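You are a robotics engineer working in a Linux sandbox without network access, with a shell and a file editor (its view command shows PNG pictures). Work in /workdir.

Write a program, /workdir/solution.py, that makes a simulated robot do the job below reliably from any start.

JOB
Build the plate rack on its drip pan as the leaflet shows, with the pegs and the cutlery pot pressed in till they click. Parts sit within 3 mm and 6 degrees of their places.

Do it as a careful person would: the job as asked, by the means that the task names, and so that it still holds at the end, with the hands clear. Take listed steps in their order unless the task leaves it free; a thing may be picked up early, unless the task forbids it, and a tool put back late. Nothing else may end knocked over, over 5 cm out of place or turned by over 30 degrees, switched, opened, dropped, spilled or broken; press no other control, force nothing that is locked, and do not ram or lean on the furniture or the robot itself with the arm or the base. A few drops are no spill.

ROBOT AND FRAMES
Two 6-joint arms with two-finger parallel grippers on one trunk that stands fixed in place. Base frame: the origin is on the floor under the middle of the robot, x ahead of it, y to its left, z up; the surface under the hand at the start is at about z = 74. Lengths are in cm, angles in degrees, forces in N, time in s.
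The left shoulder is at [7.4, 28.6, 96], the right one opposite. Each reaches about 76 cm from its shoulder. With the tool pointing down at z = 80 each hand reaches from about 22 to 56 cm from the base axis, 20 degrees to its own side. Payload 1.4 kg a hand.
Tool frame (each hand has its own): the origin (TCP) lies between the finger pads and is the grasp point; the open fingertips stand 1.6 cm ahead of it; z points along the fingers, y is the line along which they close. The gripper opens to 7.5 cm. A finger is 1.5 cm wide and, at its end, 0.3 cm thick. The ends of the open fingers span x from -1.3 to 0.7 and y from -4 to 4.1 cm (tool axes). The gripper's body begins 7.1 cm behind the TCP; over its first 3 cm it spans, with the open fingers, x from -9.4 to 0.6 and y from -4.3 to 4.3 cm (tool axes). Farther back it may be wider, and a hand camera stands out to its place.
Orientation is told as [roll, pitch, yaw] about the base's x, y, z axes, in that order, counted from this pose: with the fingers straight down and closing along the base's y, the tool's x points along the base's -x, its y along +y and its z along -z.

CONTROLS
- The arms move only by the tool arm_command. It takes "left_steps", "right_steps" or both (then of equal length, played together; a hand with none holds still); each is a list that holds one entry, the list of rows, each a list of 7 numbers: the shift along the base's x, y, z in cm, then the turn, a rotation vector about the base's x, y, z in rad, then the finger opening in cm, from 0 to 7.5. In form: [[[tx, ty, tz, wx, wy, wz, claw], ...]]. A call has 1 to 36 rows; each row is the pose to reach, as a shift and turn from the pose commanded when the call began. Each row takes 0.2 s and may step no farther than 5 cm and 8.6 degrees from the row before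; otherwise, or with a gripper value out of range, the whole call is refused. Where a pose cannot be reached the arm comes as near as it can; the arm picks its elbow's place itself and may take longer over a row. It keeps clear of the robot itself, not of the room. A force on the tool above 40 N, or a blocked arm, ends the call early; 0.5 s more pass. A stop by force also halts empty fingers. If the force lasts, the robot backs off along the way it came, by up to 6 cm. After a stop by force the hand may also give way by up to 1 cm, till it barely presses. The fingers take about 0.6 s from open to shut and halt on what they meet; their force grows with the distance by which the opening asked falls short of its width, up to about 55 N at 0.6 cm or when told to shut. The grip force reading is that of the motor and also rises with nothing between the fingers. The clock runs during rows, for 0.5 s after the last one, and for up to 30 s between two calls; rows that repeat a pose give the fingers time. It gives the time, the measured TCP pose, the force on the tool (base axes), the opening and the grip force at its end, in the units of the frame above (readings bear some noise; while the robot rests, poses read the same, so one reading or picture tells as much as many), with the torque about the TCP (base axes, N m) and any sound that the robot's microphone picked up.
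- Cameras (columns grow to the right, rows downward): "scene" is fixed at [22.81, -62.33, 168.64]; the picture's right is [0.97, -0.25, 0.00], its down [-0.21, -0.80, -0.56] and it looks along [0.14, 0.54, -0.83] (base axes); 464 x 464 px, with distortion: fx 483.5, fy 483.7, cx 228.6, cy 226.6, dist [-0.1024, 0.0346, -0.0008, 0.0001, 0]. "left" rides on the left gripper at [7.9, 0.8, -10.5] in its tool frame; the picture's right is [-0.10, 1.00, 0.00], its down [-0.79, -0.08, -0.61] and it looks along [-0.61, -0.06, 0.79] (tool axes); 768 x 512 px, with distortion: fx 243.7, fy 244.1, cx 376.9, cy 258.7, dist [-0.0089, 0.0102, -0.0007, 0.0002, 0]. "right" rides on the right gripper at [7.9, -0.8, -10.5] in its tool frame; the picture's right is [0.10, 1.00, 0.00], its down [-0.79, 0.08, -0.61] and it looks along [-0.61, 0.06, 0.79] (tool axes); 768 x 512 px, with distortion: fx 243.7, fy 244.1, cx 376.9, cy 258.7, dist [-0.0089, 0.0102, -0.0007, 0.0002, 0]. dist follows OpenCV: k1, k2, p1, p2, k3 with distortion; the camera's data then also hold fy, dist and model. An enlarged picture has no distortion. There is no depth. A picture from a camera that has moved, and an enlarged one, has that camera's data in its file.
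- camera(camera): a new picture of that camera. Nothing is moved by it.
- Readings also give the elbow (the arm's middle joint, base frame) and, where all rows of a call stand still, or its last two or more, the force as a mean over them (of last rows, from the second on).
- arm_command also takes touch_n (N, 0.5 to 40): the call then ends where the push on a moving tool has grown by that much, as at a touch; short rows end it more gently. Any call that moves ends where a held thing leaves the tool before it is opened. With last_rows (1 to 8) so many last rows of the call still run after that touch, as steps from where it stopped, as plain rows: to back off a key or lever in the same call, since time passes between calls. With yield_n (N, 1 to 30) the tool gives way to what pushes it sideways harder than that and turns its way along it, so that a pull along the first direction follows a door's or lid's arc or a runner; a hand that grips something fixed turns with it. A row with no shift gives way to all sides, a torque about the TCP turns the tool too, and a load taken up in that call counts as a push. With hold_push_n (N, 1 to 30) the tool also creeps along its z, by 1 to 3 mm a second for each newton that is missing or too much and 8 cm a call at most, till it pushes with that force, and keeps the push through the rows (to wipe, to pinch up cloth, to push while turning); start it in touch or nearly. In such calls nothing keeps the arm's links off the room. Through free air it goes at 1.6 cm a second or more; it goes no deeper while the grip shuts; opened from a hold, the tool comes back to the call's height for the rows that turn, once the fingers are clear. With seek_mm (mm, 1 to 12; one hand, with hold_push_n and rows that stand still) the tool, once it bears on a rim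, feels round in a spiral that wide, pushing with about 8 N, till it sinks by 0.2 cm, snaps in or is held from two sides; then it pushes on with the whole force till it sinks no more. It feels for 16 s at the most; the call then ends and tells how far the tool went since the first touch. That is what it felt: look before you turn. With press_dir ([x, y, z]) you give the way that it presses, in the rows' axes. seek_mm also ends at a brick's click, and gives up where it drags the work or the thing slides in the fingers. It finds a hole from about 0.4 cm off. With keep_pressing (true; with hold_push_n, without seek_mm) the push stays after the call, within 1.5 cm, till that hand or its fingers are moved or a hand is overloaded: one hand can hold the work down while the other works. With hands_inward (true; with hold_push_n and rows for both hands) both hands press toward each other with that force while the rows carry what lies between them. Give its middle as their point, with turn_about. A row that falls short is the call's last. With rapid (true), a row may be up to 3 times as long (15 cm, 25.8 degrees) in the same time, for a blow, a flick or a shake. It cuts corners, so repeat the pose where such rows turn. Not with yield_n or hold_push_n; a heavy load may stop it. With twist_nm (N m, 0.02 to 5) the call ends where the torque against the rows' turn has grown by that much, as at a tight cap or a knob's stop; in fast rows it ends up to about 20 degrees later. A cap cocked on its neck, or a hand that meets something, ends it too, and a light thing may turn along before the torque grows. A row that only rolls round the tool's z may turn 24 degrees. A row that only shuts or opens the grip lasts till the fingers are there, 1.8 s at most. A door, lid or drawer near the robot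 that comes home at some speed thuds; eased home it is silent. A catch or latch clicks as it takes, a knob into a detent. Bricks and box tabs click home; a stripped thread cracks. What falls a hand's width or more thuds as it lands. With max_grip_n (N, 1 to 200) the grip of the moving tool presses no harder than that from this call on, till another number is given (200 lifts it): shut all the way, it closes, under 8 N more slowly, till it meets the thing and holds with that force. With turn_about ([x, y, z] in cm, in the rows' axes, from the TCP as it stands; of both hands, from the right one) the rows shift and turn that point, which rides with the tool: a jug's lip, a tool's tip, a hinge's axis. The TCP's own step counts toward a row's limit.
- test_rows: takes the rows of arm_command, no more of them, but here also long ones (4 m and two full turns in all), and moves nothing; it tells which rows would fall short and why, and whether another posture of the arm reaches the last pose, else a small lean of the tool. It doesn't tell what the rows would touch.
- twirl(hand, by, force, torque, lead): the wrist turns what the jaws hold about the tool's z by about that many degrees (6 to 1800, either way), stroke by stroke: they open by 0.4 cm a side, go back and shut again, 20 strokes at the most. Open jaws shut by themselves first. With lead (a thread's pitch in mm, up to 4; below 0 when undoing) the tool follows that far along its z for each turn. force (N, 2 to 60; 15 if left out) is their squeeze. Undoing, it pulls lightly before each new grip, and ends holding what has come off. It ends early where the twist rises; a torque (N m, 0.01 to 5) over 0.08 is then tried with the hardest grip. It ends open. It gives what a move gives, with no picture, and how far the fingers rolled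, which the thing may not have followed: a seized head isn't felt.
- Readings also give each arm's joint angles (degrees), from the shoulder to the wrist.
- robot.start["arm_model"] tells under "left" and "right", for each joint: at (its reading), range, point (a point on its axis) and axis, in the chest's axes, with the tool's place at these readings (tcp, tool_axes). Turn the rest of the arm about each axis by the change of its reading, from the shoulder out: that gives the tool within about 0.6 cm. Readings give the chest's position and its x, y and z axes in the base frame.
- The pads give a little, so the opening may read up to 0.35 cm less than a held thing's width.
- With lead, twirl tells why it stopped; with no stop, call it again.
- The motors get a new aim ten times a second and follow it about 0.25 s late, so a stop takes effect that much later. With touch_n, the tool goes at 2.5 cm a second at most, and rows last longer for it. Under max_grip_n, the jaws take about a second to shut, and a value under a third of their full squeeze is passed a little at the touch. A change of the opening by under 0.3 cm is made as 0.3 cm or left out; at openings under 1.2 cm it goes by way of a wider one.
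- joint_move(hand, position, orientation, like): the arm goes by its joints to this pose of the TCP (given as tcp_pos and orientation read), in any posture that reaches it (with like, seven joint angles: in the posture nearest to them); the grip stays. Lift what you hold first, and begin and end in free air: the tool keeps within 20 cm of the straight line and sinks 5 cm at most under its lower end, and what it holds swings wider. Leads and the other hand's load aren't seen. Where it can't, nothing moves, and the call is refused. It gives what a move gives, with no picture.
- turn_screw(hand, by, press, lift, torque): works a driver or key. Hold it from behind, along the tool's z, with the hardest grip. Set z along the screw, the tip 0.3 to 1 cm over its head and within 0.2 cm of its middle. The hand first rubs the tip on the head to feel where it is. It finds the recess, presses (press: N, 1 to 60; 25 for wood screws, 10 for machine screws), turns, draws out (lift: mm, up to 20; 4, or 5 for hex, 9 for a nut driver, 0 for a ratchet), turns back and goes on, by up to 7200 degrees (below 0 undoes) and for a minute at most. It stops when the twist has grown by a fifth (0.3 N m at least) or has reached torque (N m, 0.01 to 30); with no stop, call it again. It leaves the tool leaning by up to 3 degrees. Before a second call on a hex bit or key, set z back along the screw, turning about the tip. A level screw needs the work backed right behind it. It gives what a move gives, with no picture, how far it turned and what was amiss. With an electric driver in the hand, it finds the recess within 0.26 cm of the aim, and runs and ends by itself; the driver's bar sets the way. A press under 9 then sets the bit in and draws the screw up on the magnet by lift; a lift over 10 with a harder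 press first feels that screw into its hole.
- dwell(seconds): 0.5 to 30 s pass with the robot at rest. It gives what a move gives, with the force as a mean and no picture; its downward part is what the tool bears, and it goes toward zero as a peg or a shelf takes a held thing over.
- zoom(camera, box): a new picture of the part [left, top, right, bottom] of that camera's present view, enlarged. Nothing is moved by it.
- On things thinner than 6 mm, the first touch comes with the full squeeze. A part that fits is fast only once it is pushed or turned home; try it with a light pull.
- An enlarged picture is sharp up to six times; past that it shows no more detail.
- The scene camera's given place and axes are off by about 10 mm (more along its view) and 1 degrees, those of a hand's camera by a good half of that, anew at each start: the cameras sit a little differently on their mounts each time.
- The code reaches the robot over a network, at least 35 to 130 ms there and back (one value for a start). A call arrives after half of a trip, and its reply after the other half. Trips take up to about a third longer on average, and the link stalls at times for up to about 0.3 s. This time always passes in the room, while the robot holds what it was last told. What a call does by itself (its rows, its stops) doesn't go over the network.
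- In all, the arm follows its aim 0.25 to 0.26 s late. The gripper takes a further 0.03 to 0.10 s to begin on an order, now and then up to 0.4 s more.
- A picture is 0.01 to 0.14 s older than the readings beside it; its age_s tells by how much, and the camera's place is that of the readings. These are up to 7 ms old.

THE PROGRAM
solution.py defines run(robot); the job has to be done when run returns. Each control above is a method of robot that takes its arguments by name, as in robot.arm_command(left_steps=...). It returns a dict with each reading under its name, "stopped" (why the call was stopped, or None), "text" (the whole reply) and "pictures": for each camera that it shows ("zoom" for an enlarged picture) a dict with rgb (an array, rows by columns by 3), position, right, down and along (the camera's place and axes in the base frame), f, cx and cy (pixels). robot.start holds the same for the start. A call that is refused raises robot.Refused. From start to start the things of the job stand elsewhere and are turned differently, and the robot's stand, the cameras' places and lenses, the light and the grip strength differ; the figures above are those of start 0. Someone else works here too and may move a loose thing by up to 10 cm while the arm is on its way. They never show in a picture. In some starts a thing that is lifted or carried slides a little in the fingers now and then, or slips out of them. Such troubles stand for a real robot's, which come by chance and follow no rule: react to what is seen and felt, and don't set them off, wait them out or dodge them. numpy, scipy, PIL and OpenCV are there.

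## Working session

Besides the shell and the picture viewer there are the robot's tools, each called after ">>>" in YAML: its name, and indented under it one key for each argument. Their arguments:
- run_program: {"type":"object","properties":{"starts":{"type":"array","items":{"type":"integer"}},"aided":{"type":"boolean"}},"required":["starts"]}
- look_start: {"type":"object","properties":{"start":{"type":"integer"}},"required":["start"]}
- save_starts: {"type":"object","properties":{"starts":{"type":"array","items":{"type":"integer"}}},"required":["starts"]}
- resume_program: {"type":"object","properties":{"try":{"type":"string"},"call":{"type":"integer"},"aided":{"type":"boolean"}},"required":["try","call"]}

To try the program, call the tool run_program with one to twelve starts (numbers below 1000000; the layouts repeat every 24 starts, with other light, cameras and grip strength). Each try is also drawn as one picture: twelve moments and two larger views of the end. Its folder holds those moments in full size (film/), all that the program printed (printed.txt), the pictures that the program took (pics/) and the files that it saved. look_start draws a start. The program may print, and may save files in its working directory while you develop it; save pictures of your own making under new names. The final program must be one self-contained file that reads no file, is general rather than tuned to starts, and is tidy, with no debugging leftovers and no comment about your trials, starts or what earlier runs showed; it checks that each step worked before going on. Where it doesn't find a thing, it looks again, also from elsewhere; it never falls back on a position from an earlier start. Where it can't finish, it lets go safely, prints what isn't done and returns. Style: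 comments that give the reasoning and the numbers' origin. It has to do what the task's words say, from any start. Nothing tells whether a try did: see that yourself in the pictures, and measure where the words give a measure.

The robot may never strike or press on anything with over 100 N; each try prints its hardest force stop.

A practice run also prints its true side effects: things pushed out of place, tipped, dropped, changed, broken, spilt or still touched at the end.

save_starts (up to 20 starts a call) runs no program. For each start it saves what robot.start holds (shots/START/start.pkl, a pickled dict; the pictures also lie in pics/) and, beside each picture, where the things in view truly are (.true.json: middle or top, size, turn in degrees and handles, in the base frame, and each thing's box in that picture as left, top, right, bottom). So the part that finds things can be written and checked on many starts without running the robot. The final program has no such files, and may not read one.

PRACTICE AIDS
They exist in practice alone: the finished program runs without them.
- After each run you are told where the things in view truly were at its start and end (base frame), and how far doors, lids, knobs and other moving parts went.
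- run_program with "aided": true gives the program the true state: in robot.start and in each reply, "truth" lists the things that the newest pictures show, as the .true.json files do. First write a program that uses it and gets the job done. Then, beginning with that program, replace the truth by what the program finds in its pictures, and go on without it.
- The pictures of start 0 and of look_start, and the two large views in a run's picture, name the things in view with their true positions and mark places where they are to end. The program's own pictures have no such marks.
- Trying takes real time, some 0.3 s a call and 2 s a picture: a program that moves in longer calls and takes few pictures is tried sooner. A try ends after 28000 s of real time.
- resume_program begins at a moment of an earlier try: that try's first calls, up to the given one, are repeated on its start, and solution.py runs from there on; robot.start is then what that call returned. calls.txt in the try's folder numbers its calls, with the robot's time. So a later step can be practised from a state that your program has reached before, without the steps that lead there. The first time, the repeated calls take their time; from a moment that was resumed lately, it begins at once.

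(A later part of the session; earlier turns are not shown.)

```bash
cd /workdir; cat src/j_job.py
```

```text
# ---------------------------------------------------------------------------------------------
# The two arms at the table: looking, travelling, taking and passing things
# ---------------------------------------------------------------------------------------------

LEAFLET = Shape(plain=[((-30, 5, 16), (54, 10, 34))])  # with room for its spread, in a frame that leans back
LEAFLET_AT = pose((0, 20, 0), turn([-0.38, 0, 0]))     # from the peg stand
# Moves that may have gone unseen: of a part between the pads (tool axes), and of one that lies about.
# A thing that was moved farther than that counts as missing and is sought anew.
SLIDE = spread((0.6, 0.05, 0.6), (0.5, 5, 0.5))
NUDGE = spread((0.4, 0.4, 0.05), (0.3, 0.3, 2))
# Poses, in a thing's own frame, at which it looks much the same: a hole or a pin farther on, or end for end.
BY_HOLES = [pose((x, 0, 0)) for x in (-9.75, -4.75, 4.75, 9.75)]
LOOKALIKES = {"foot": [pose((x, 0, 0)) for x in PIN_X[::2]], "plain rail": BY_HOLES,
              "green rail": BY_HOLES + [pose(rotation=yawed(180))], "pot": [pose(POT_HEIGHT * UP, turn([math.pi, 0, 0]))],
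              "pan": BY_HOLES[1:3] + [pose((0, y, 0)) for y in PIN_X[::2]]}
# Places to look from, mirrored for the two arms: degrees inward about the shoulder, radius, height,
# lean, and degrees that the camera glances inward. Each spot of the table shows from two or more.
STATIONS = [(35, 27, 100, 12, 0), (45, 30, 93, 20, -30), (40, 35, 101, 25, 20), (35, 24, 97, -12, 0), (15, 35, 101, 25, -25),
            (5, 27, 100, 12, 0), (-10, 22, 97, -12, 0), (-15, 35, 101, 25, 25), (-40, 35, 101, 25, 0), (-45, 24, 97, -5, 0)]


def between_pads(thing, cov):
    """A covariance in the axes of the tool that holds the thing, put into the thing's own."""
    return in_axes(thing.frame).T @ cov @ in_axes(thing.frame)


def framing(thing):
    return WIDE if thing.kind == "foot" or "rail" in thing.kind else CLOSE


class Bench:
    def __init__(self, robot):
        self.world = World()
        self.arms = [Arm(robot, side, self.world) for side in ("left", "right")]
        self.pan, self.stand = Thing("pan"), Thing("stand")
        self.kit = [self.pan, self.stand] + [Thing(kind) for kind in ("green rail", "plain rail", "plain rail", "foot", "foot", "pot")]
        self.view, self.surveys = None, 0

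    def other(self, arm):
        return self.arms[arm is self.arms[0]]

    def held(self, arm):
        return next((thing for thing in self.world.things if thing.holder is arm), None)

    def room(self, *solids, without=None):
        """All that stands on the table, and any further solids. A fixture that is being sought still counts where it was."""
        things = dict.fromkeys([*self.world.things, self.stand, self.pan, *self.pan.riders])
        solids += tuple((thing.shape, thing.frame) for thing in things
                        if thing.frame is not None and not thing.holder and thing is not without)
        leaflet = [(LEAFLET, self.stand.frame @ LEAFLET_AT)] if self.stand.frame is not None else []
        return Room([*solids, *leaflet, (CHEST, pose())])

    def surroundings(self, arm):
        """The room with the other arm in it, and the balls of this hand and its load."""
        other, load, balls = self.other(arm), self.held(arm), hand_balls(max(arm.width, arm.opening))
        if load:
            own = load.shape.balls()
            balls = np.r_[balls, np.c_[apply(load.frame, own[:, :3]), own[:, 3]]]
        return self.room(arm_solid(other, other.tool, other.width)), balls

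    def travel(self, arm, goal, pace=3.5):
        room, balls = self.surroundings(arm)
        arm.follow(room.route(arm, goal, balls), pace)

    def first_free(self, arm, tools, wanted):
        """The first of the tool poses that is in reach and has the wanted clearance, or None."""
        (room, balls), tools = self.surroundings(arm), np.array(tools)
        good = np.isfinite(strain(arm, tools)) & (room.clearance(arm, tools, balls) > wanted)
        return tools[good.argmax()] if good.any() else None

    def park(self, arm):
        way = math.copysign(55, arm.linkage.base[1])
        goal = tool_pose(arm.linkage.base + yawed(way) @ [27, 0, 3], way, 10)
        if norm(gap(goal, arm.tool)) > 6:
            self.travel(arm, goal)

    # -- Looking

    def look(self, arm, box, watched=(), fingers=False):
        """Take a picture and learn from all that shows in it; returns what did. The rack and the fixtures
        come first, as they tell where the camera is. The watched things may have been moved a little."""
        world, load, astray = self.world, self.held(arm), {thing: NUDGE for thing in watched}
        if load and not HANDLING[load.kind].fills(arm.width):
            raise Missing([load])
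        self.view = view = arm.picture(box)
        if fingers:
            world.see_fingers(view)
        view.cover_gripper(arm.mount, arm.width, 0.2)
        order, seen = world.things, []
        for thing in order:
            thing.last_fit = None
            if thing.holder:
                astray[thing] = between_pads(thing, SLIDE)
        # One part of the rack may show a single edge and be fitted to the wrong one, so first all count together.
        if self.pan in order and self.pan.riders:
            if world.see(self.pan, view, astray.pop(self.pan, None), self.pan.riders):
                seen.append(self.pan)
            else:
                order = [thing for thing in order if thing not in (self.pan, *self.pan.riders)]
        first = [*reversed(self.pan.riders), self.pan, self.stand]
        order.sort(key=lambda thing: first.index(thing) if thing in first else len(first) + bool(thing.holder))
        seen += [thing for thing in order if world.see(thing, view, astray.get(thing))]
        view.eye = arm.eye
        return seen

    def confirm(self, arm, box, *things):
        """Look, and if need be again with less trust in the arm, before giving up on the things' places."""
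        for box in (box, WIDE):
            seen = self.look(arm, box, things)
            if all(thing in seen for thing in things):
                return
            arm.unsettle(0.3, 3)
        raise Missing([thing for thing in things if thing not in seen])

    def rule_out_lookalikes(self, thing):
        if thing.kind in LOOKALIKES and self.world.swap_if_better(thing, self.view, LOOKALIKES[thing.kind]):
            raise Failed(f"the {thing.kind} lies otherwise than it seemed")

    def lose(self, thing):
        for member in (thing, *thing.riders):
            self.world.forget(member)
        thing.sought = False

    def survey(self):
        """Look at all of the table, each time from slightly other places. Returns the views,
        and gives up on the places of the things that mostly didn't show where they should."""
        views, verdicts, aside = [], {thing: [] for thing in self.world.things}, (0, 9, -9)[self.surveys % 3]
        for arm in self.arms:
            self.park(self.other(arm))
            inward = -math.copysign(1, arm.linkage.base[1])
            arm.opening = arm.opening if self.held(arm) else FULL_OPEN
            for count, (azimuth, radius, z, lean, glance) in enumerate(STATIONS):
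                x, y, _ = arm.linkage.base + yawed(inward * (azimuth + aside)) @ [radius + abs(aside) / 3, 0, 0]
                tool = self.first_free(arm, [tool_pose([x, y, z + up], inward * (azimuth + glance), lean) for up in (0, 4)], 2.5)
                if tool is not None:
                    self.travel(arm, tool)
                    seen = self.look(arm, WIDE, fingers=not self.surveys and count < 3)
                    views.append(self.view)
                    for thing in verdicts:
                        verdicts[thing] += [thing in seen] if thing.last_fit and not thing.holder else []
        self.surveys += 1
        for thing, shown in verdicts.items():
            if len(shown) > 2 and np.mean(shown) < 0.3 and thing not in self.pan.riders:
                self.lose(thing)
        return views

    # -- Taking and passing

    def close_on(self, arm, thing, grasp, lying=True):
        """From back along the fingers, go in by sight and shut them on the thing."""
        how = HANDLING[thing.kind]
        arm.opening = how.opening
        arm.tried.append(thing.frame @ grasp)
        self.travel(arm, backed(thing.frame @ grasp, BACK))
        self.confirm(arm, WIDE, thing)
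        if lying:
            self.rule_out_lookalikes(thing)
        arm.settle(backed(thing.frame @ grasp, BACK), 0.4)
        if not arm.line(thing.frame @ grasp):
            raise Failed(f"the {thing.kind} is out of the {arm.side} arm's reach")
        self.confirm(arm, framing(thing), thing)
        arm.settle(thing.frame @ grasp, 0.17)
        arm.grip(0)
        if not how.fills(arm.width):
            raise Missing([thing])

    def take(self, arm, thing):
        """The thing now rides with the hand. The pads have centred it and squared it to themselves."""
        self.world.hand_over(thing, arm)
        self.world.loosen([thing], between_pads(thing, spread((0.08, 0.3, 0.08), (2, 0.7, 2))))

    def pick(self, arm, thing, grasp):
        self.park(self.other(arm))
        self.close_on(arm, thing, grasp)
        thing.origin = thing.frame
        self.take(arm, thing)
        arm.line(raised(arm.tool, LIFT))
        self.confirm(arm, framing(thing), thing)

    def pass_over(self, thing, meeting, grasp):
        giver, taker = thing.holder, self.other(thing.holder)
        self.travel(giver, meeting)
        self.confirm(giver, framing(thing), thing)
        self.world.hand_over(thing, None)
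        try:
            self.close_on(taker, thing, grasp, lying=False)
        except Failed:
            self.world.hand_over(thing, giver)
            raise
        self.take(taker, thing)
        giver.grip(HANDLING[thing.kind].opening)
        giver.line(backed(giver.tool, BACK))
        self.park(giver)
        self.confirm(taker, framing(thing), thing)

    def descend(self, thing, frame, reach):
        """Aim the held thing at a pose and then ever lower, by `reach` at most, till it is held up: till
        the arm trails by more than friction explains, or pushes. A harder push would bend the wrist."""
        arm, idle = thing.holder, thing.holder.force[2]
        for depth in np.arange(0, reach, 0.33):
            arm.steer(raised(frame, -depth) @ inv(thing.frame), free=False)
            if thing.pose[2, 3] > frame[2, 3] - depth + 0.45 or arm.force[2] > idle + 7:
                break
        arm.unsettle(0.5, 2)
        self.world.loosen([thing], between_pads(thing, spread(0.03, 0.2)))

    def let_go(self, thing):
        arm = thing.holder
        if norm(gap(arm.aim, arm.read)[:3]) > 0.25:
            arm.steer(arm.tool, free=False)  # a hand that still pushes would drop as it opens
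        self.world.hand_over(thing, None)
        self.world.loosen([thing], spread(0.12, 1))
        arm.grip(HANDLING[thing.kind].opening)
        arm.unsettle(0, 1.5)
        arm.line(backed(arm.tool, BACK))

    def set_down(self, thing):
        """Put a held thing back where it was taken from, or else on the nearest free spot."""
        arm, balls = thing.holder, thing.shape.balls()
        lowest = (apply(thing.pose, balls[:, :3])[:, 2] - balls[:, 3]).min()
        spots = [pose((x, y, TABLE_Z - lowest)) @ thing.pose
                 for x, y in sorted(itertools.product(range(-20, 21, 4), repeat=2), key=norm)]
        tools = raised(np.r_[thing.origin @ HANDLING[thing.kind].spins, spots], LIFT) @ inv(thing.frame)
        tool = self.first_free(arm, tools, 1.0)
        if tool is None:
            raise Failed(f"there is no room to set the {thing.kind} down")
        rest = raised(tool, -LIFT) @ thing.frame
        self.travel(arm, tool)
        self.look(arm, framing(thing))
        self.descend(thing, raised(rest, 1.8), 3)
        self.let_go(thing)

    def onward(self, giver, kind, grasp, finish, again):
        """The best way to pass a part to the other hand, and if need be and `again` back once more,
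        given each arm's cost to finish with each grasp: its cost, meeting pose and the taker's grasp."""
        how, taker = HANDLING[kind], self.other(giver)
        cost, meetings = takeovers(giver, taker, kind, grasp)
        least, rest = cost.min((0, 2)), finish[taker].copy()
        if again and np.isinf(least + rest).all():
            for k in np.argsort(least)[:min(8, np.isfinite(least).sum())]:
                rest[k] = self.onward(taker, kind, how.grasps[k], finish, False)[0]
        cost += rest[:, None]
        for m, k, s in zip(*np.unravel_index(np.argsort(cost, None)[:min(30, np.isfinite(cost).sum())], cost.shape)):
            frame, theirs = meetings[m] @ inv(grasp), how.spins[s] @ how.grasps[k]
            tools = np.array([frame @ theirs, backed(frame @ theirs, BACK), meetings[m], backed(meetings[m], BACK)])
            room, hand = self.room(arm_solid(giver, meetings[m], how.opening)), hand_balls(how.opening)
            if (room.clearance(taker, tools[:2], hand).min() > 0.3 and self.room().clearance(giver, tools[2:], hand).min() > 2
                    and self.room().distance(np.r_[riding(tools[0], hand), apply(frame, SHAPES[kind].balls()[:, :3])]).min() > 4):
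                return cost[m, k, s], meetings[m], theirs
        return np.inf, None, None
```

```bash
cd /workdir; cat src/f_arm.py src/e_world.py
```

```text
# ---------------------------------------------------------------------------------------------
# One arm: its errors, its moves and its camera
# ---------------------------------------------------------------------------------------------

# The true pose differs from the read one by: joint offsets; a wobble of the joints that changes
# as they move; sag under weight; a step of the arm's base; and a step of the camera's mount.
# The priors are the task's figures, shared out as fits to pictures of the kit share them out.
OFFSETS, WOBBLE, SAG, BASE, MOUNT = slice(0, 6), slice(6, 12), slice(12, 19), slice(19, 25), slice(25, 31)
WOBBLE_SPREAD = np.radians([0.12, 0.1, 0.1, 0.15, 0.15, 0.15])
PLAY = math.radians(0.14)  # the first joint's wobble is its backlash, this much to either side
ARM_PRIOR = block_diag(np.diag(np.radians([0.8, 0.8, 0.8, 1.8, 2.2, 2.8]) ** 2), np.diag(WOBBLE_SPREAD ** 2),
                       np.diag(np.radians([0.1, 0.15, 0.4, 0.8, 0.2, 0.2, 0.2]) ** 2),
                       spread(0.5, (0.8, 1.0, 0)), spread(0.6, 0.6))
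FULL_OPEN = 7.5
# The joints are springs: N m per rad that they trail their aim, from the readings under a push.
STIFFNESS = np.degrees([2.0, 6.2, 7.0, 0.23, 0.18, 0.1])
# Parts of the camera's picture to enlarge: all that the gripper leaves free, and the work at the fingertips.
WIDE, CLOSE = [84, 0, 684, 400], [168, 0, 600, 288]
AFAR, AFAR_RAY = [276, 132, 492, 276], (0, -0.22, 1)  # the other hand's work, and that part's middle in the camera's axes


class Failed(Exception):
    """A step did not work out; the job looks again and tries anew."""


class Missing(Failed):
    def __init__(self, things):
        super().__init__("the " + " and the ".join(thing.kind for thing in things) + " did not show where expected")
        self.things = things


class Arm:
    def __init__(self, robot, side, world):
        self.robot, self.side, self.world = robot, side, world
        self.linkage = Linkage(robot.start["arm_model"][side], np.array(robot.start["chest position"]))
        self.errors, self.slot, self.q = np.zeros(len(ARM_PRIOR)), None, np.zeros(6)
        self.load = np.zeros(6)  # N m on the joints from what the hand pushes on
        world.enter(self, ARM_PRIOR)
        self.take(robot.start)
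        self.given_mount = inv(self.read) @ camera_pose(robot.start["pictures"][side])
        self.aim = self.read     # what the present command would read in free air, on average
        self.opening, self.clicks = FULL_OPEN, 0
        self.tried = []          # tool poses that were tried for the part in hand and have not served

    # -- From readings to true poses and back

    def sag_slopes(self, q):
        """Joint turns per sag number: four joints flex with their load, three lie on one side of their play."""
        torque = (self.linkage.weight_torques(q) + self.load)[..., None] * np.eye(6)
        return np.concatenate([torque[..., 1:5], np.tanh(torque[..., 3:] / 0.1)], -1)

    def joint_errors(self, q):
        return self.errors[OFFSETS] + self.errors[WOBBLE] + self.sag_slopes(q) @ self.errors[SAG]

    def amend(self, step):
        self.errors = self.errors + step
        self.stance = nudged(pose(self.linkage.base), self.errors[BASE]) @ pose(-self.linkage.base)
        self.true_q = self.q + self.joint_errors(self.q)
        self.tool = self.stance @ self.linkage.chain(self.true_q)[0]

    @property
    def mount(self):
        return nudged(self.given_mount, self.errors[MOUNT])

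    @property
    def eye(self):
        return self.tool @ self.mount

    @property
    def pose(self):
        return self.tool

    @property
    def shape(self):
        return Balls(hand_balls(self.width))

    def tool_slopes(self):
        jacobian, out = self.linkage.jacobian(self.true_q), np.zeros((6, len(self.errors)))
        out[:, OFFSETS] = out[:, WOBBLE] = jacobian
        out[:, SAG], out[:, BASE] = jacobian @ self.sag_slopes(self.q), carried(self.tool[:3, 3] - self.linkage.base)
        return out

    def mount_slopes(self):
        out = np.zeros((6, len(self.errors)))
        out[:, MOUNT] = in_axes(self.tool)
        return out

    def joints_for(self, tools):
        """The joint readings at which the tool truly has these poses."""
        q = self.linkage.joints(inv(self.stance) @ tools)
        return q - self.joint_errors(q - self.errors[OFFSETS])

    def tools_at(self, q):
        return self.stance @ self.linkage.chain(q + self.joint_errors(q))[0]

    def rewobble(self, keep, fresh, mean):
        slot, step = self.slot[WOBBLE], np.zeros(len(self.errors))
        self.world.remap(slot, self.world.wide(slot, keep * np.eye(6)), np.diag(fresh ** 2))
        step[WOBBLE] = mean - self.errors[WOBBLE]
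        self.amend(step)

    def unsettle(self, keep, size=1.0):
        """Part of the wobble is drawn anew, `size` times as wide as in free air."""
        self.rewobble(keep, math.sqrt(1 - keep ** 2) * size * WOBBLE_SPREAD, keep * self.errors[WOBBLE])

    def take(self, reply):
        orientation = Rotation.from_euler("xyz", reply[self.side + "_orientation"], degrees=True).as_matrix()
        self.read = pose(reply[self.side + "_tcp_pos"], orientation @ FINGERS_DOWN)
        self.width = reply[self.side + "_grip_width"]
        self.force = np.array(reply.get(self.side + "_mean force") or reply[self.side + "_ft_force"], float)
        turned, self.q = self.linkage.joints(self.read) - self.q, self.linkage.joints(self.read)
        # The wobble is mostly new after the joints have turned by 20 degrees.
        keep = np.full(6, 0.93 * math.exp(-norm(turned) / 0.35))
        fresh, mean = np.sqrt(1 - keep ** 2) * WOBBLE_SPREAD, keep * self.errors[WOBBLE]
        # No weight loads the first joint, so in a slow turn its link stays put till the motor has crossed the play.
        left = self.errors[WOBBLE][0] - turned[0]
        keep[0], fresh[0], mean[0] = (0, WOBBLE_SPREAD[0], 0) if abs(turned[0]) > 12 * PLAY else (
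            0.95 if abs(left) < PLAY else 0.3, 0.3 * PLAY, np.clip(left, -PLAY, PLAY))
        self.rewobble(keep, fresh, mean)

    # -- Moves

    def send(self, steps, opening=None, free=True):
        """Play steps from the commanded pose. Each move lands about 0.6 mm off by chance and keeps about
        half of the last one's miss, so a reading in free air counts for 0.6 in what the aim is taken to be."""
        self.opening = float(np.clip(self.opening if opening is None else opening, 0, FULL_OPEN))
        rows = [[*map(float, step), self.opening] for step in steps]
        reply = self.robot.arm_command(**{self.side + "_steps": [rows]})
        self.take(reply)
        miss, balked = gap(self.read, nudged(self.aim, steps[-1])), "out of reach" in reply["text"]
        self.aim = nudged(nudged(self.aim, steps[-1]), miss * (1 if reply["stopped"] or balked else 0.6 * free))
        self.clicks += any("heard" in line and ("snap" in line or "click" in line) for line in reply["text"].splitlines())
        if reply["stopped"]:
            raise Failed(f"the {self.side} arm stopped: {reply['stopped']}")
        if balked and norm(miss[:3]) > 0.5:
            raise Failed(f"the {self.side} arm fell short")

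    def follow(self, legs, pace=3.5):
        """Go along legs of joint readings at up to `pace` cm a row. The arm lags a quarter of a
        second and would cut corners, so each leg starts and ends slowly."""
        poses = []
        for leg in legs:
            tools = self.linkage.chain(leg)[0]
            steps = np.array([gap(b, a) for a, b in zip(tools, tools[1:])])
            run = np.r_[0, np.cumsum(np.maximum(norm(steps[:, :3]) / pace, norm(steps[:, 3:]) / 0.125))]
            speeds = np.minimum(1, np.arange(1, math.ceil(run[-1]) + 3) * 0.4)
            at = np.cumsum(np.minimum(speeds, speeds[::-1]))
            poses.extend(self.linkage.chain(np.array([np.interp(at * run[-1] / at[-1], run, q) for q in leg.T]).T)[0])
        start = self.aim
        for first in range(0, len(poses), 36):
            self.send([gap(tool, start) for tool in poses[first:first + 36]], free=first + 36 >= len(poses))
            start = poses[first:first + 36][-1]

    def line(self, tool, pace=2.0):
        """Move the tool straight toward a true pose, as far as the joints allow. Tells whether they allow all of it."""
        step = gap(tool, self.tool)
        leg = self.joints_for(np.array([nudged(self.tool, step * part) for part in np.linspace(0, 1, 12)]))
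        slack = self.linkage.slack(leg)
        count = np.cumprod(slack >= min(0.5, slack[0])).sum()
        if count > 1:
            self.follow([leg[:count]], pace)
        return count == len(leg)

    def steer(self, tool, free=True):
        """A short, slow step to a true pose, and a rest. The first joint's motor takes up its play where the
        link has to turn, and else waits in the middle of it. The aim allows for the springs' giving way to the load."""
        q = self.joints_for(tool)
        q[0] += self.errors[WOBBLE][0] + np.clip(3 * (q[0] - self.q[0]), -PLAY, PLAY)
        step = gap(self.linkage.chain(q - self.load / STIFFNESS)[0], self.aim)
        count = min(35, 2 + int(max(norm(step[:3]) / 0.5, norm(step[3:]) / 0.05)))
        self.send([step * part for part in [*np.linspace(0, 1, count + 1)[1:], 1]], free=free)

    def settle(self, tool, within):
        """Bring the tool's point to within so many cm of its place, or as near as two steps get."""
        for _ in range(2):
            if norm(gap(tool, self.tool)[:3]) > within:
                self.steer(tool)

    def push(self, tool, force, through):
        """Hold the tool at its true pose against an upward force on the line through a point."""
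        _, points, axes = self.linkage.chain(self.q)
        self.load = (np.cross(through - points, force * UP) * axes).sum(-1) / 100
        self.steer(tool, free=False)

    def grip(self, opening):
        self.send([np.zeros(6)], opening, free=False)

    # -- The camera

    def picture(self, box):
        view = View(next(iter(self.robot.zoom(camera=self.side, box=box)["pictures"].values())), self.eye)
        view.arm, view.q = self, self.q
        return view


# ---------------------------------------------------------------------------------------------
# What is known: one Kalman filter over both arms' errors and the poses of all things
# ---------------------------------------------------------------------------------------------

FIT_FLOOR = spread(0.02, 0.06)   # what no single fit can be surer than, the shapes being approximate
PILE_FLOOR = spread(0.07, 0.25)  # likewise for parts that lie on each other with play and are fitted as one
GATE = 30                        # chi-square of six numbers that chance passes once in 25,000 times
ENOUGH = 0.33                    # share of an outline that meets edges; wrong places give about 0.2
PLAIN = 0.5                      # a share that is believed even where the thing wasn't expected
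CLEAR = 0.7                      # a share that no other place will better


class Thing:
    """A part or a fixture. `frame` is in the base frame, or in the tool's while an arm holds it."""

    def __init__(self, kind, frame=None):
        self.kind, self.shape, self.frame = kind, SHAPES[kind], frame
        self.holder, self.slot, self.last_fit, self.riders = None, None, None, []
        self.origin = self.collar = None  # the pose that it was taken from; a peg's pose in the stand's frame
        self.sought = False               # whether the table was searched for it since it went missing

    def amend(self, step):
        self.frame = nudged(self.frame, step)

    @property
    def pose(self):
        return self.holder.tool @ self.frame if self.holder else self.frame

    def vague(self, eye):
        """Steps that one picture can't tell. Only a peg's width would show how far off it is and how it
        leans toward the eye, and a fault of 0.3 mm in that width would make 5 mm or 5 degrees."""
        sight = unit(self.pose[:3, 3] - eye)
        steps = block_diag(1.5 * sight, 0.2 * unit(np.cross(sight, self.pose[:3, 2])))
        return steps if "peg" in self.kind else steps[:0]

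    def quality(self, fit):
        """How well a fit bears the thing out. The marks of round parts are too faint to ask for."""
        return fit.support if "peg" in self.kind or self.kind == "pot" else min(fit.support, fit.marks)


class World:
    def __init__(self):
        self.cov, self.members = np.zeros((0, 0)), []

    @property
    def things(self):
        return [member for member in self.members if isinstance(member, Thing)]

    def enter(self, member, cov):
        member.slot = np.arange(len(self.cov), len(self.cov) + len(cov))
        self.cov = block_diag(self.cov, cov)
        self.members.append(member)
        return member

    def forget(self, thing):
        self.members.remove(thing)
        self.cov = np.delete(np.delete(self.cov, thing.slot, 0), thing.slot, 1)
        for member in self.members:
            member.slot = member.slot - 6 * (member.slot > thing.slot[0])
        thing.frame, thing.holder = thing.pose, None

    def state(self):
        return self.cov.copy(), [(member, dict(vars(member))) for member in self.members]

    def revert(self, state):
        self.cov, self.members = state[0].copy(), [member for member, _ in state[1]]
        for member, values in state[1]:
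            vars(member).update(values)

    def wide(self, slot, matrix):
        """A matrix that acts on one member's numbers, widened to act on all."""
        out = np.zeros((len(matrix), len(self.cov)))
        out[:, slot] = matrix
        return out

    def remap(self, slot, matrix, added=0):
        """The errors in `slot` become matrix @ (all errors), plus new ones of covariance `added`."""
        rows = matrix @ self.cov
        self.cov[slot], self.cov[:, slot] = rows, rows.T
        self.cov[np.ix_(slot, slot)] = rows @ matrix.T + added

    def loosen(self, things, cov):
        """The things may have moved together; cov is in the axes of the first and about its origin."""
        first = things[0].frame
        lever = sum(self.wide(thing.slot, (carried(thing.frame[:3, 3] - first[:3, 3]) @ in_axes(first)).T)
                    for thing in things)
        self.cov += lever.T @ cov @ lever

    def learn(self, matrix, prior, step, cov):
        """Take in that matrix @ errors, of covariance `prior` so far, is `step` with covariance `cov`."""
        gain = np.linalg.solve(prior, matrix @ self.cov).T
        self.cov -= gain @ (prior - cov) @ gain.T
        self.cov = (self.cov + self.cov.T) / 2
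        change = gain @ step
        for member in self.members:
            member.amend(change[member.slot])

    def slopes(self, thing, point):
        """How the errors make a thing step at this point, in the base's axes."""
        own, arm = carried(point - thing.pose[:3, 3]), thing.holder
        if not arm:
            return self.wide(thing.slot, own)
        return (self.wide(thing.slot, own @ in_axes(arm.tool))
                + self.wide(arm.slot, carried(point - arm.tool[:3, 3]) @ arm.tool_slopes()))

    def assume(self, thing, base, point, step, cov, axes=slice(6)):
        """Take in that the thing lies a step farther from its base than thought, give or take cov."""
        matrix = (self.slopes(thing, point) - self.slopes(base, point))[axes]
        self.learn(matrix, matrix @ self.cov @ matrix.T + cov, step, 0)

    def spawn(self, thing, base, local, cov):
        """Enter a thing that sits at `local` in the frame of a base, give or take cov."""
        thing.frame = base.frame @ local
        self.enter(thing, cov)
        self.remap(thing.slot, self.wide(base.slot, carried(thing.frame[:3, 3] - base.frame[:3, 3])), cov)
        return thing

    def hand_over(self, thing, arm):
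        """From now on the thing rides with this arm's tool, or with none."""
        hand, at = arm or thing.holder, thing.pose
        ride = self.wide(hand.slot, carried(at[:3, 3] - hand.tool[:3, 3]) @ hand.tool_slopes())
        own = self.wide(thing.slot, np.eye(6))
        self.remap(thing.slot, in_axes(hand.tool).T @ (own - ride) if arm else in_axes(hand.tool) @ own + ride)
        thing.holder, thing.frame = arm, inv(hand.tool) @ at if arm else at

    def solids(self, without):
        """All that may be in the way of a look, each with the pose of the base frame in its own."""
        return [(CHEST, pose())] + [(member.shape, inv(member.pose)) for member in self.members if member not in without]

    def outline(self, view, thing, riders=()):
        """A function from a pose of the thing to those of its rows, and of its riders', that nothing known hides."""
        eye, group = view.eye[:3, 3], [(member.shape, inv(thing.pose) @ member.pose) for member in (thing, *riders)]
        others = self.solids((thing, view.arm, *riders))

        def visible(frame):
            rows = np.vstack([moved_rows(local, shape.outline(apply(inv(frame @ local), eye))) for shape, local in group])
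            ahead = apply(inv(view.eye) @ frame, rows[:, :3])
            rows = rows[view.shows(view.pixels(ahead)) & (ahead[:, 2] > 3) & (norm(ahead) < 65)]
            for solid, back in [(shape, inv(frame @ local)) for shape, local in group] + others:
                rows = rows[~solid.hides(apply(back @ frame, rows[:, :3]), apply(back, eye))]
            return rows
        return visible

    def apparent(self, thing, arm, at):
        """How the errors make a thing at this pose seem to step in the arm's camera."""
        matrix = -self.wide(arm.slot, carried(at[:3, 3] - arm.eye[:3, 3]) @ arm.mount_slopes())
        ride = self.wide(arm.slot, carried(at[:3, 3] - arm.tool[:3, 3]) @ arm.tool_slopes())
        return matrix + self.slopes(thing, at[:3, 3]) - ride if thing else matrix

    def see_fingers(self, view):
        """The fingers tell how the camera sits on its mount."""
        arm = view.arm
        rows, matrix = finger_outline(arm.width), self.apparent(None, arm, arm.tool)
        prior = matrix @ self.cov @ matrix.T + spread(0.05, 0.5)
        fit = view.fit(lambda frame: rows, arm.tool, prior)
        if fit.support > 0.6:
            self.learn(matrix, prior, fit.step, fit.cov)
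        return fit.support > 0.6

    def see(self, thing, view, astray=None, riders=(), firm=False):
        """Fit a thing, with any riders as one, in the view and learn from it. `astray` is the covariance, in
        the thing's axes, of a move that it may have made unseen; that is only believed if it fits clearly
        better. A thing that shows plainly a little way off is taken to have crept there, unless it is `firm`."""
        view.eye, at = view.arm.eye, thing.pose
        matrix, outline = self.apparent(thing, view.arm, at), self.outline(view, thing, riders)
        prior = matrix @ self.cov @ matrix.T + (PILE_FLOOR if riders else FIT_FLOOR)
        vague = thing.vague(view.eye[:3, 3])
        fit = view.fit(outline, at, prior, vague)
        if fit and astray is not None and thing.quality(fit) < CLEAR:
            wider = prior + in_axes(at) @ astray @ in_axes(at).T
            other = view.fit(outline, at, wider, vague)
            if other and other.score > 1.15 * fit.score and thing.quality(other) > ENOUGH:
                self.loosen([thing, *riders], astray)
                fit, prior = other, wider
        thing.last_fit = fit
        if not fit or thing.quality(fit) < ENOUGH:
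            return False
        if fit.surprise > GATE:
            if firm or thing.quality(fit) < PLAIN:
                return False
            crept = np.outer(fit.step, fit.step)
            self.loosen([thing, *riders], in_axes(at).T @ crept @ in_axes(at))
            prior = prior + crept
        # A long step is taken along slopes that only hold for short ones, so less is learnt from it.
        bent = spread(0.04 * norm(fit.step[:3]), 0.04 * math.degrees(norm(fit.step[3:])))
        self.learn(matrix, prior + bent, fit.step, fit.cov + 2 * bent)
        return True

    def swap_if_better(self, thing, view, lookalikes):
        """Put a thing that was just seen at one of the poses that look much the same (given in its own
        frame), if its marks show clearly better there. Tells whether they do."""
        outline, loose = self.outline(view, thing, thing.riders), spread(0.25, 1)
        fits = [(view.fit(outline, frame, loose), frame) for frame in thing.frame @ np.array([pose(), *lookalikes])]
        now = fits[0][0]
        better = [(fit, frame) for fit, frame in fits
                  if now and fit and fit.marks > now.marks + 0.08 and fit.support > now.support - 0.03 and fit.score > 0.9 * now.score]
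        if better:
            fit, frame = max(better, key=lambda pair: pair[0].marks)
            move = nudged(frame, fit.step) @ inv(thing.frame)
            for member in (thing, *thing.riders):
                self.remap(member.slot, self.slopes(member, (move @ member.frame)[:3, 3]))
                member.frame = move @ member.frame
            self.loosen([thing, *thing.riders], loose)
        return bool(better)
```

```bash
cd /workdir; python dev/build.py dev minutes=70 troubles=12; cat dev/hooks.py; cat dev/build.py; python -c "import ast;ast.parse(open('solution.py').read())"
```

```text
dev 2193 lines {'minutes': 70, 'troubles': 12}


# ======================================================================= development hooks
import os, re, copy, traceback, pickle, time, io
np.set_printoptions(precision=2, suppress=True, linewidth=170)
LOG = open('log.txt', 'w'); CALLS = []
def say(*a): print(*a, file=LOG, flush=True)
def deg(s): return s * [1, 1, 1, 57.3, 57.3, 57.3]
class Tap:
    def __init__(s, r, n=0): s.r = r; s.start = r.start; s.Refused = r.Refused; s.n = n; s.truth = r.start.get('truth'); s.t = 0
    def __getattr__(s, name):
        def call(**k):
            out = getattr(s.r, name)(**k); s.n += 1; s.truth = out.get('truth') or s.truth; s.t = out.get('t', s.t)
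            CALLS.append((name, k, {a: b for a, b in out.items() if a != 'pictures'}))
            for p in (out.get('pictures') or {}).values(): s.pic = p
            snd = [l for l in out['text'].split('\n') if re.search('sound|heard|click|thud|short|slid|slip|reach', l)]
            if out.get('stopped') or snd: say(f'  [{s.n}] STOP/SOUND', out.get('stopped'), snd)
            return out
        return call
class Pk(pickle.Pickler):
    def persistent_id(s, o):
        if isinstance(o, Tap): return ('tap',)
        if isinstance(o, View): return ('view',)
        if isinstance(o, type) and globals().get(o.__name__) is o and o.__module__ == Thing.__module__: return ('class', o.__name__)
        if isinstance(o, Shape):
            for k, v in SHAPES.items():
                if v is o: return ('shape', k)
def dumps(o):
    f = io.BytesIO(); Pk(f, 2).dump(o); return f.getvalue()
def loads(b, robot=None):
    class U(pickle.Unpickler):
        def persistent_load(s, p): return {'tap': lambda: robot, 'view': lambda: None, 'class': lambda: globals()[p[1]], 'shape': lambda: SHAPES[p[1]]}[p[0]]()
    return U(io.BytesIO(b)).load()
def draw(world, view, things=None):
    im = view.rgb.copy()
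    for t in things or world.things:
        rows = world.outline(view, t)(t.pose)
        for p in view.project(apply(t.pose, rows[:, :3])): cv2.circle(im, tuple(int(x) for x in np.round(p * 4)), 3, (255, 0, 0) if t.holder else (0, 0, 255), -1, cv2.LINE_AA, 2)
    return im
def brief(x):
    if isinstance(x, Arm): return x.side
    if isinstance(x, Thing): return x.kind
    if isinstance(x, Place): return x.name
    if isinstance(x, np.ndarray) and x.shape == (4, 4): return f'{x[:3, 3].round(1)}z{x[:3, 2].round(2)}'
    if isinstance(x, tuple): return '(' + ' '.join(map(brief, x)) + ')'
    if isinstance(x, (dict, list)): return '..'
    return str(x)
def install(tap):
    os.makedirs('look', exist_ok=True); os.makedirs('snap', exist_ok=True); look = Bench.look; see = World.see; line = []
    def see2(self, thing, view, astray=None, riders=(), firm=False):
        ok = see(self, thing, view, astray, riders, firm); f = thing.last_fit
        if f: line.append(f'{"RK" if riders else thing.kind[:2]}{"*" if thing.holder else ""}{"+" if ok else "-"}{f.support*100:.0f}/{f.marks*100:.0f}:{norm(f.step[:3]):.2f}{"!" if f.surprise > GATE else ""}')
        return ok
    def look2(self, arm, *a, **k):
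        del line[:]; pre = dumps(self); out = look(self, arm, *a, **k); n = tap.n
        say(f'  [{n}] look {arm.side[0]}', ' '.join(line))
        cv2.imwrite(f'look/{n:04d}.jpg', draw(self.world, self.view)[:, :, ::-1], [1, 88])
        pic = dict(tap.pic); pic['rgb'] = cv2.imencode('.jpg', pic['rgb'], [1, 96])[1]
        pickle.dump(dict(pre=pre, post=dumps(self), pic=pic, side=arm.side, truth=tap.truth, args=dumps((a, k))), open(f'look/{n:04d}.pkl', 'wb'))
        return out
    Bench.look = look2; World.see = see2
    def trace(cls, name, snap=False, after=None):
        old = getattr(cls, name)
        def new(self, *a, **k):
            name in ('line_up', 'lower', 'press', 'back_off', 'accept') or say(f'[{tap.n}] t{tap.t:.0f} {name}', *map(brief, a)); t0 = time.process_time()
            if snap:
                open(f'snap/{tap.n:04d}_{name}.pkl', 'wb').write(dumps(self)); pickle.dump(CALLS, open('calls.pkl', 'wb'))
            out = old(self, *a, **k); dt = time.process_time() - t0
            if out is not None or after: say(f'   {name} ->', brief(out), after(self, *a) if after else '', f'cpu {dt:.0f}' if dt > 5 else '')
            return out
        setattr(cls, name, new)
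    off = lambda self, place, thing, *a: str(self.offsets(place, thing).round(2).tolist()) + f' tilt {angle_between(thing.pose[:3, 2], UP):.1f} F {thing.holder.force if thing.holder else ""}'
    trace(Job, 'fetch', True); trace(Job, 'fit', True, off); trace(Job, 'choose'); trace(Job, 'post_witness', False, lambda self, place, thing: brief(self.other(thing.holder).tool)); trace(Job, 'recover', True); trace(Job, 'inspect', True); trace(Bench, 'set_down', True); trace(Bench, 'lose'); trace(Bench, 'survey', True)
    trace(Bench, 'pick', False, lambda self, arm, thing, grasp: f'inhand {deg(gap(inv(thing.frame), grasp))} w {arm.width}')
    trace(Bench, 'pass_over', True, lambda self, thing, m, grasp: f'inhand {deg(gap(inv(thing.frame), grasp))} w {thing.holder.width}')
    for name in 'line_up', 'lower', 'press', 'back_off', 'accept': trace(Job, name, False, off)
    push = Arm.push
    def push2(self, tool, force, through):
        push(self, tool, force, through); say(f'  [{tap.n}] push {force} miss {deg(gap(self.tool, tool))} F {self.force}')
    Arm.push = push2
    steer = Arm.steer
    def steer2(self, tool, free=True):
        m0 = gap(self.tool, tool)[:3]; steer(self, tool, free)
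        if not self.load.any(): say(f'  [{tap.n}] steer{"" if free else "*"} {m0} -> {gap(self.tool, tool)[:3]} F {self.force} play {np.degrees(self.errors[6]):.2f}')
    Arm.steer = steer2
    swap = World.swap_if_better
    def swap2(self, thing, view, l):
        out = swap(self, thing, view, l)
        if out: say('  SWAPPED', thing.kind, brief(thing.frame))
        return out
    World.swap_if_better = swap2
    recover = Job.recover; tap.troubles = 0
    def recover2(self, *a, **k):
        tap.troubles += 1
        if tap.troubles > OPT.get('troubles', 99) or time.time() > T0 + 60 * OPT.get('minutes', 999): raise KeyboardInterrupt
        return recover(self, *a, **k)
    Job.recover = recover2
    fetch = Job.fetch
    def fetch2(self, place):
        if time.time() > T0 + 60 * OPT.get('minutes', 999): raise KeyboardInterrupt
        return fetch(self, place)
    Job.fetch = fetch2
    places = leaflet_places
    globals()['leaflet_places'] = lambda *a: [p for p in places(*a) if not p.pressed or re.search(OPT.get('only', ''), p.name)]
    old_find = find
    def find2(world, thing, views):
        t0 = time.process_time(); ok = old_find(world, thing, views); say('  find', thing.kind, ok, brief(thing.frame), f'yaw {yaw_of(thing.frame[:, 0]):.0f}' if ok else '', f'cpu {time.process_time() - t0:.0f}'); return ok
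    globals()['find'] = find2
real_run = run; T0 = time.time()
def run(robot):
    RESUME = OPT.get('resume'); tap = Tap(robot, int(os.path.basename(RESUME)[:4]) if RESUME else 0); install(tap)
    try:
        if RESUME:
            job = loads(open(RESUME, 'rb').read(), tap); Job.__new__ = lambda cls, *a: job if a else object.__new__(cls); Job.__init__ = lambda *a: None
            if job.places: Job.plan = lambda self: None
        real_run(tap)
    except BaseException:
        say(traceback.format_exc()); print(traceback.format_exc()[-500:])
    pickle.dump(CALLS, open('calls.pkl', 'wb')); print('end', tap.n, 'calls', round(tap.t), 's', round((time.time() - T0) / 60), 'min')
import sys,glob
src=''.join(open(f).read() for f in sorted(glob.glob('/workdir/src/[a-z]_*.py')))
mode=sys.argv[1];opt=dict(a.split('=',1) for a in sys.argv[2:]);opt={k:int(v) if v.isdigit() else v for k,v in opt.items()}
if 'resume' in opt: opt['resume']=glob.glob('/workdir/'+opt['resume'])[0]
if mode!='final':
    src+=open('/workdir/dev/hooks.py').read()+f'OPT={opt!r}\n'
open('/workdir/solution.py','w').write(src);compile(src,'s','exec');print(mode,len(src.splitlines()),'lines',opt)
```

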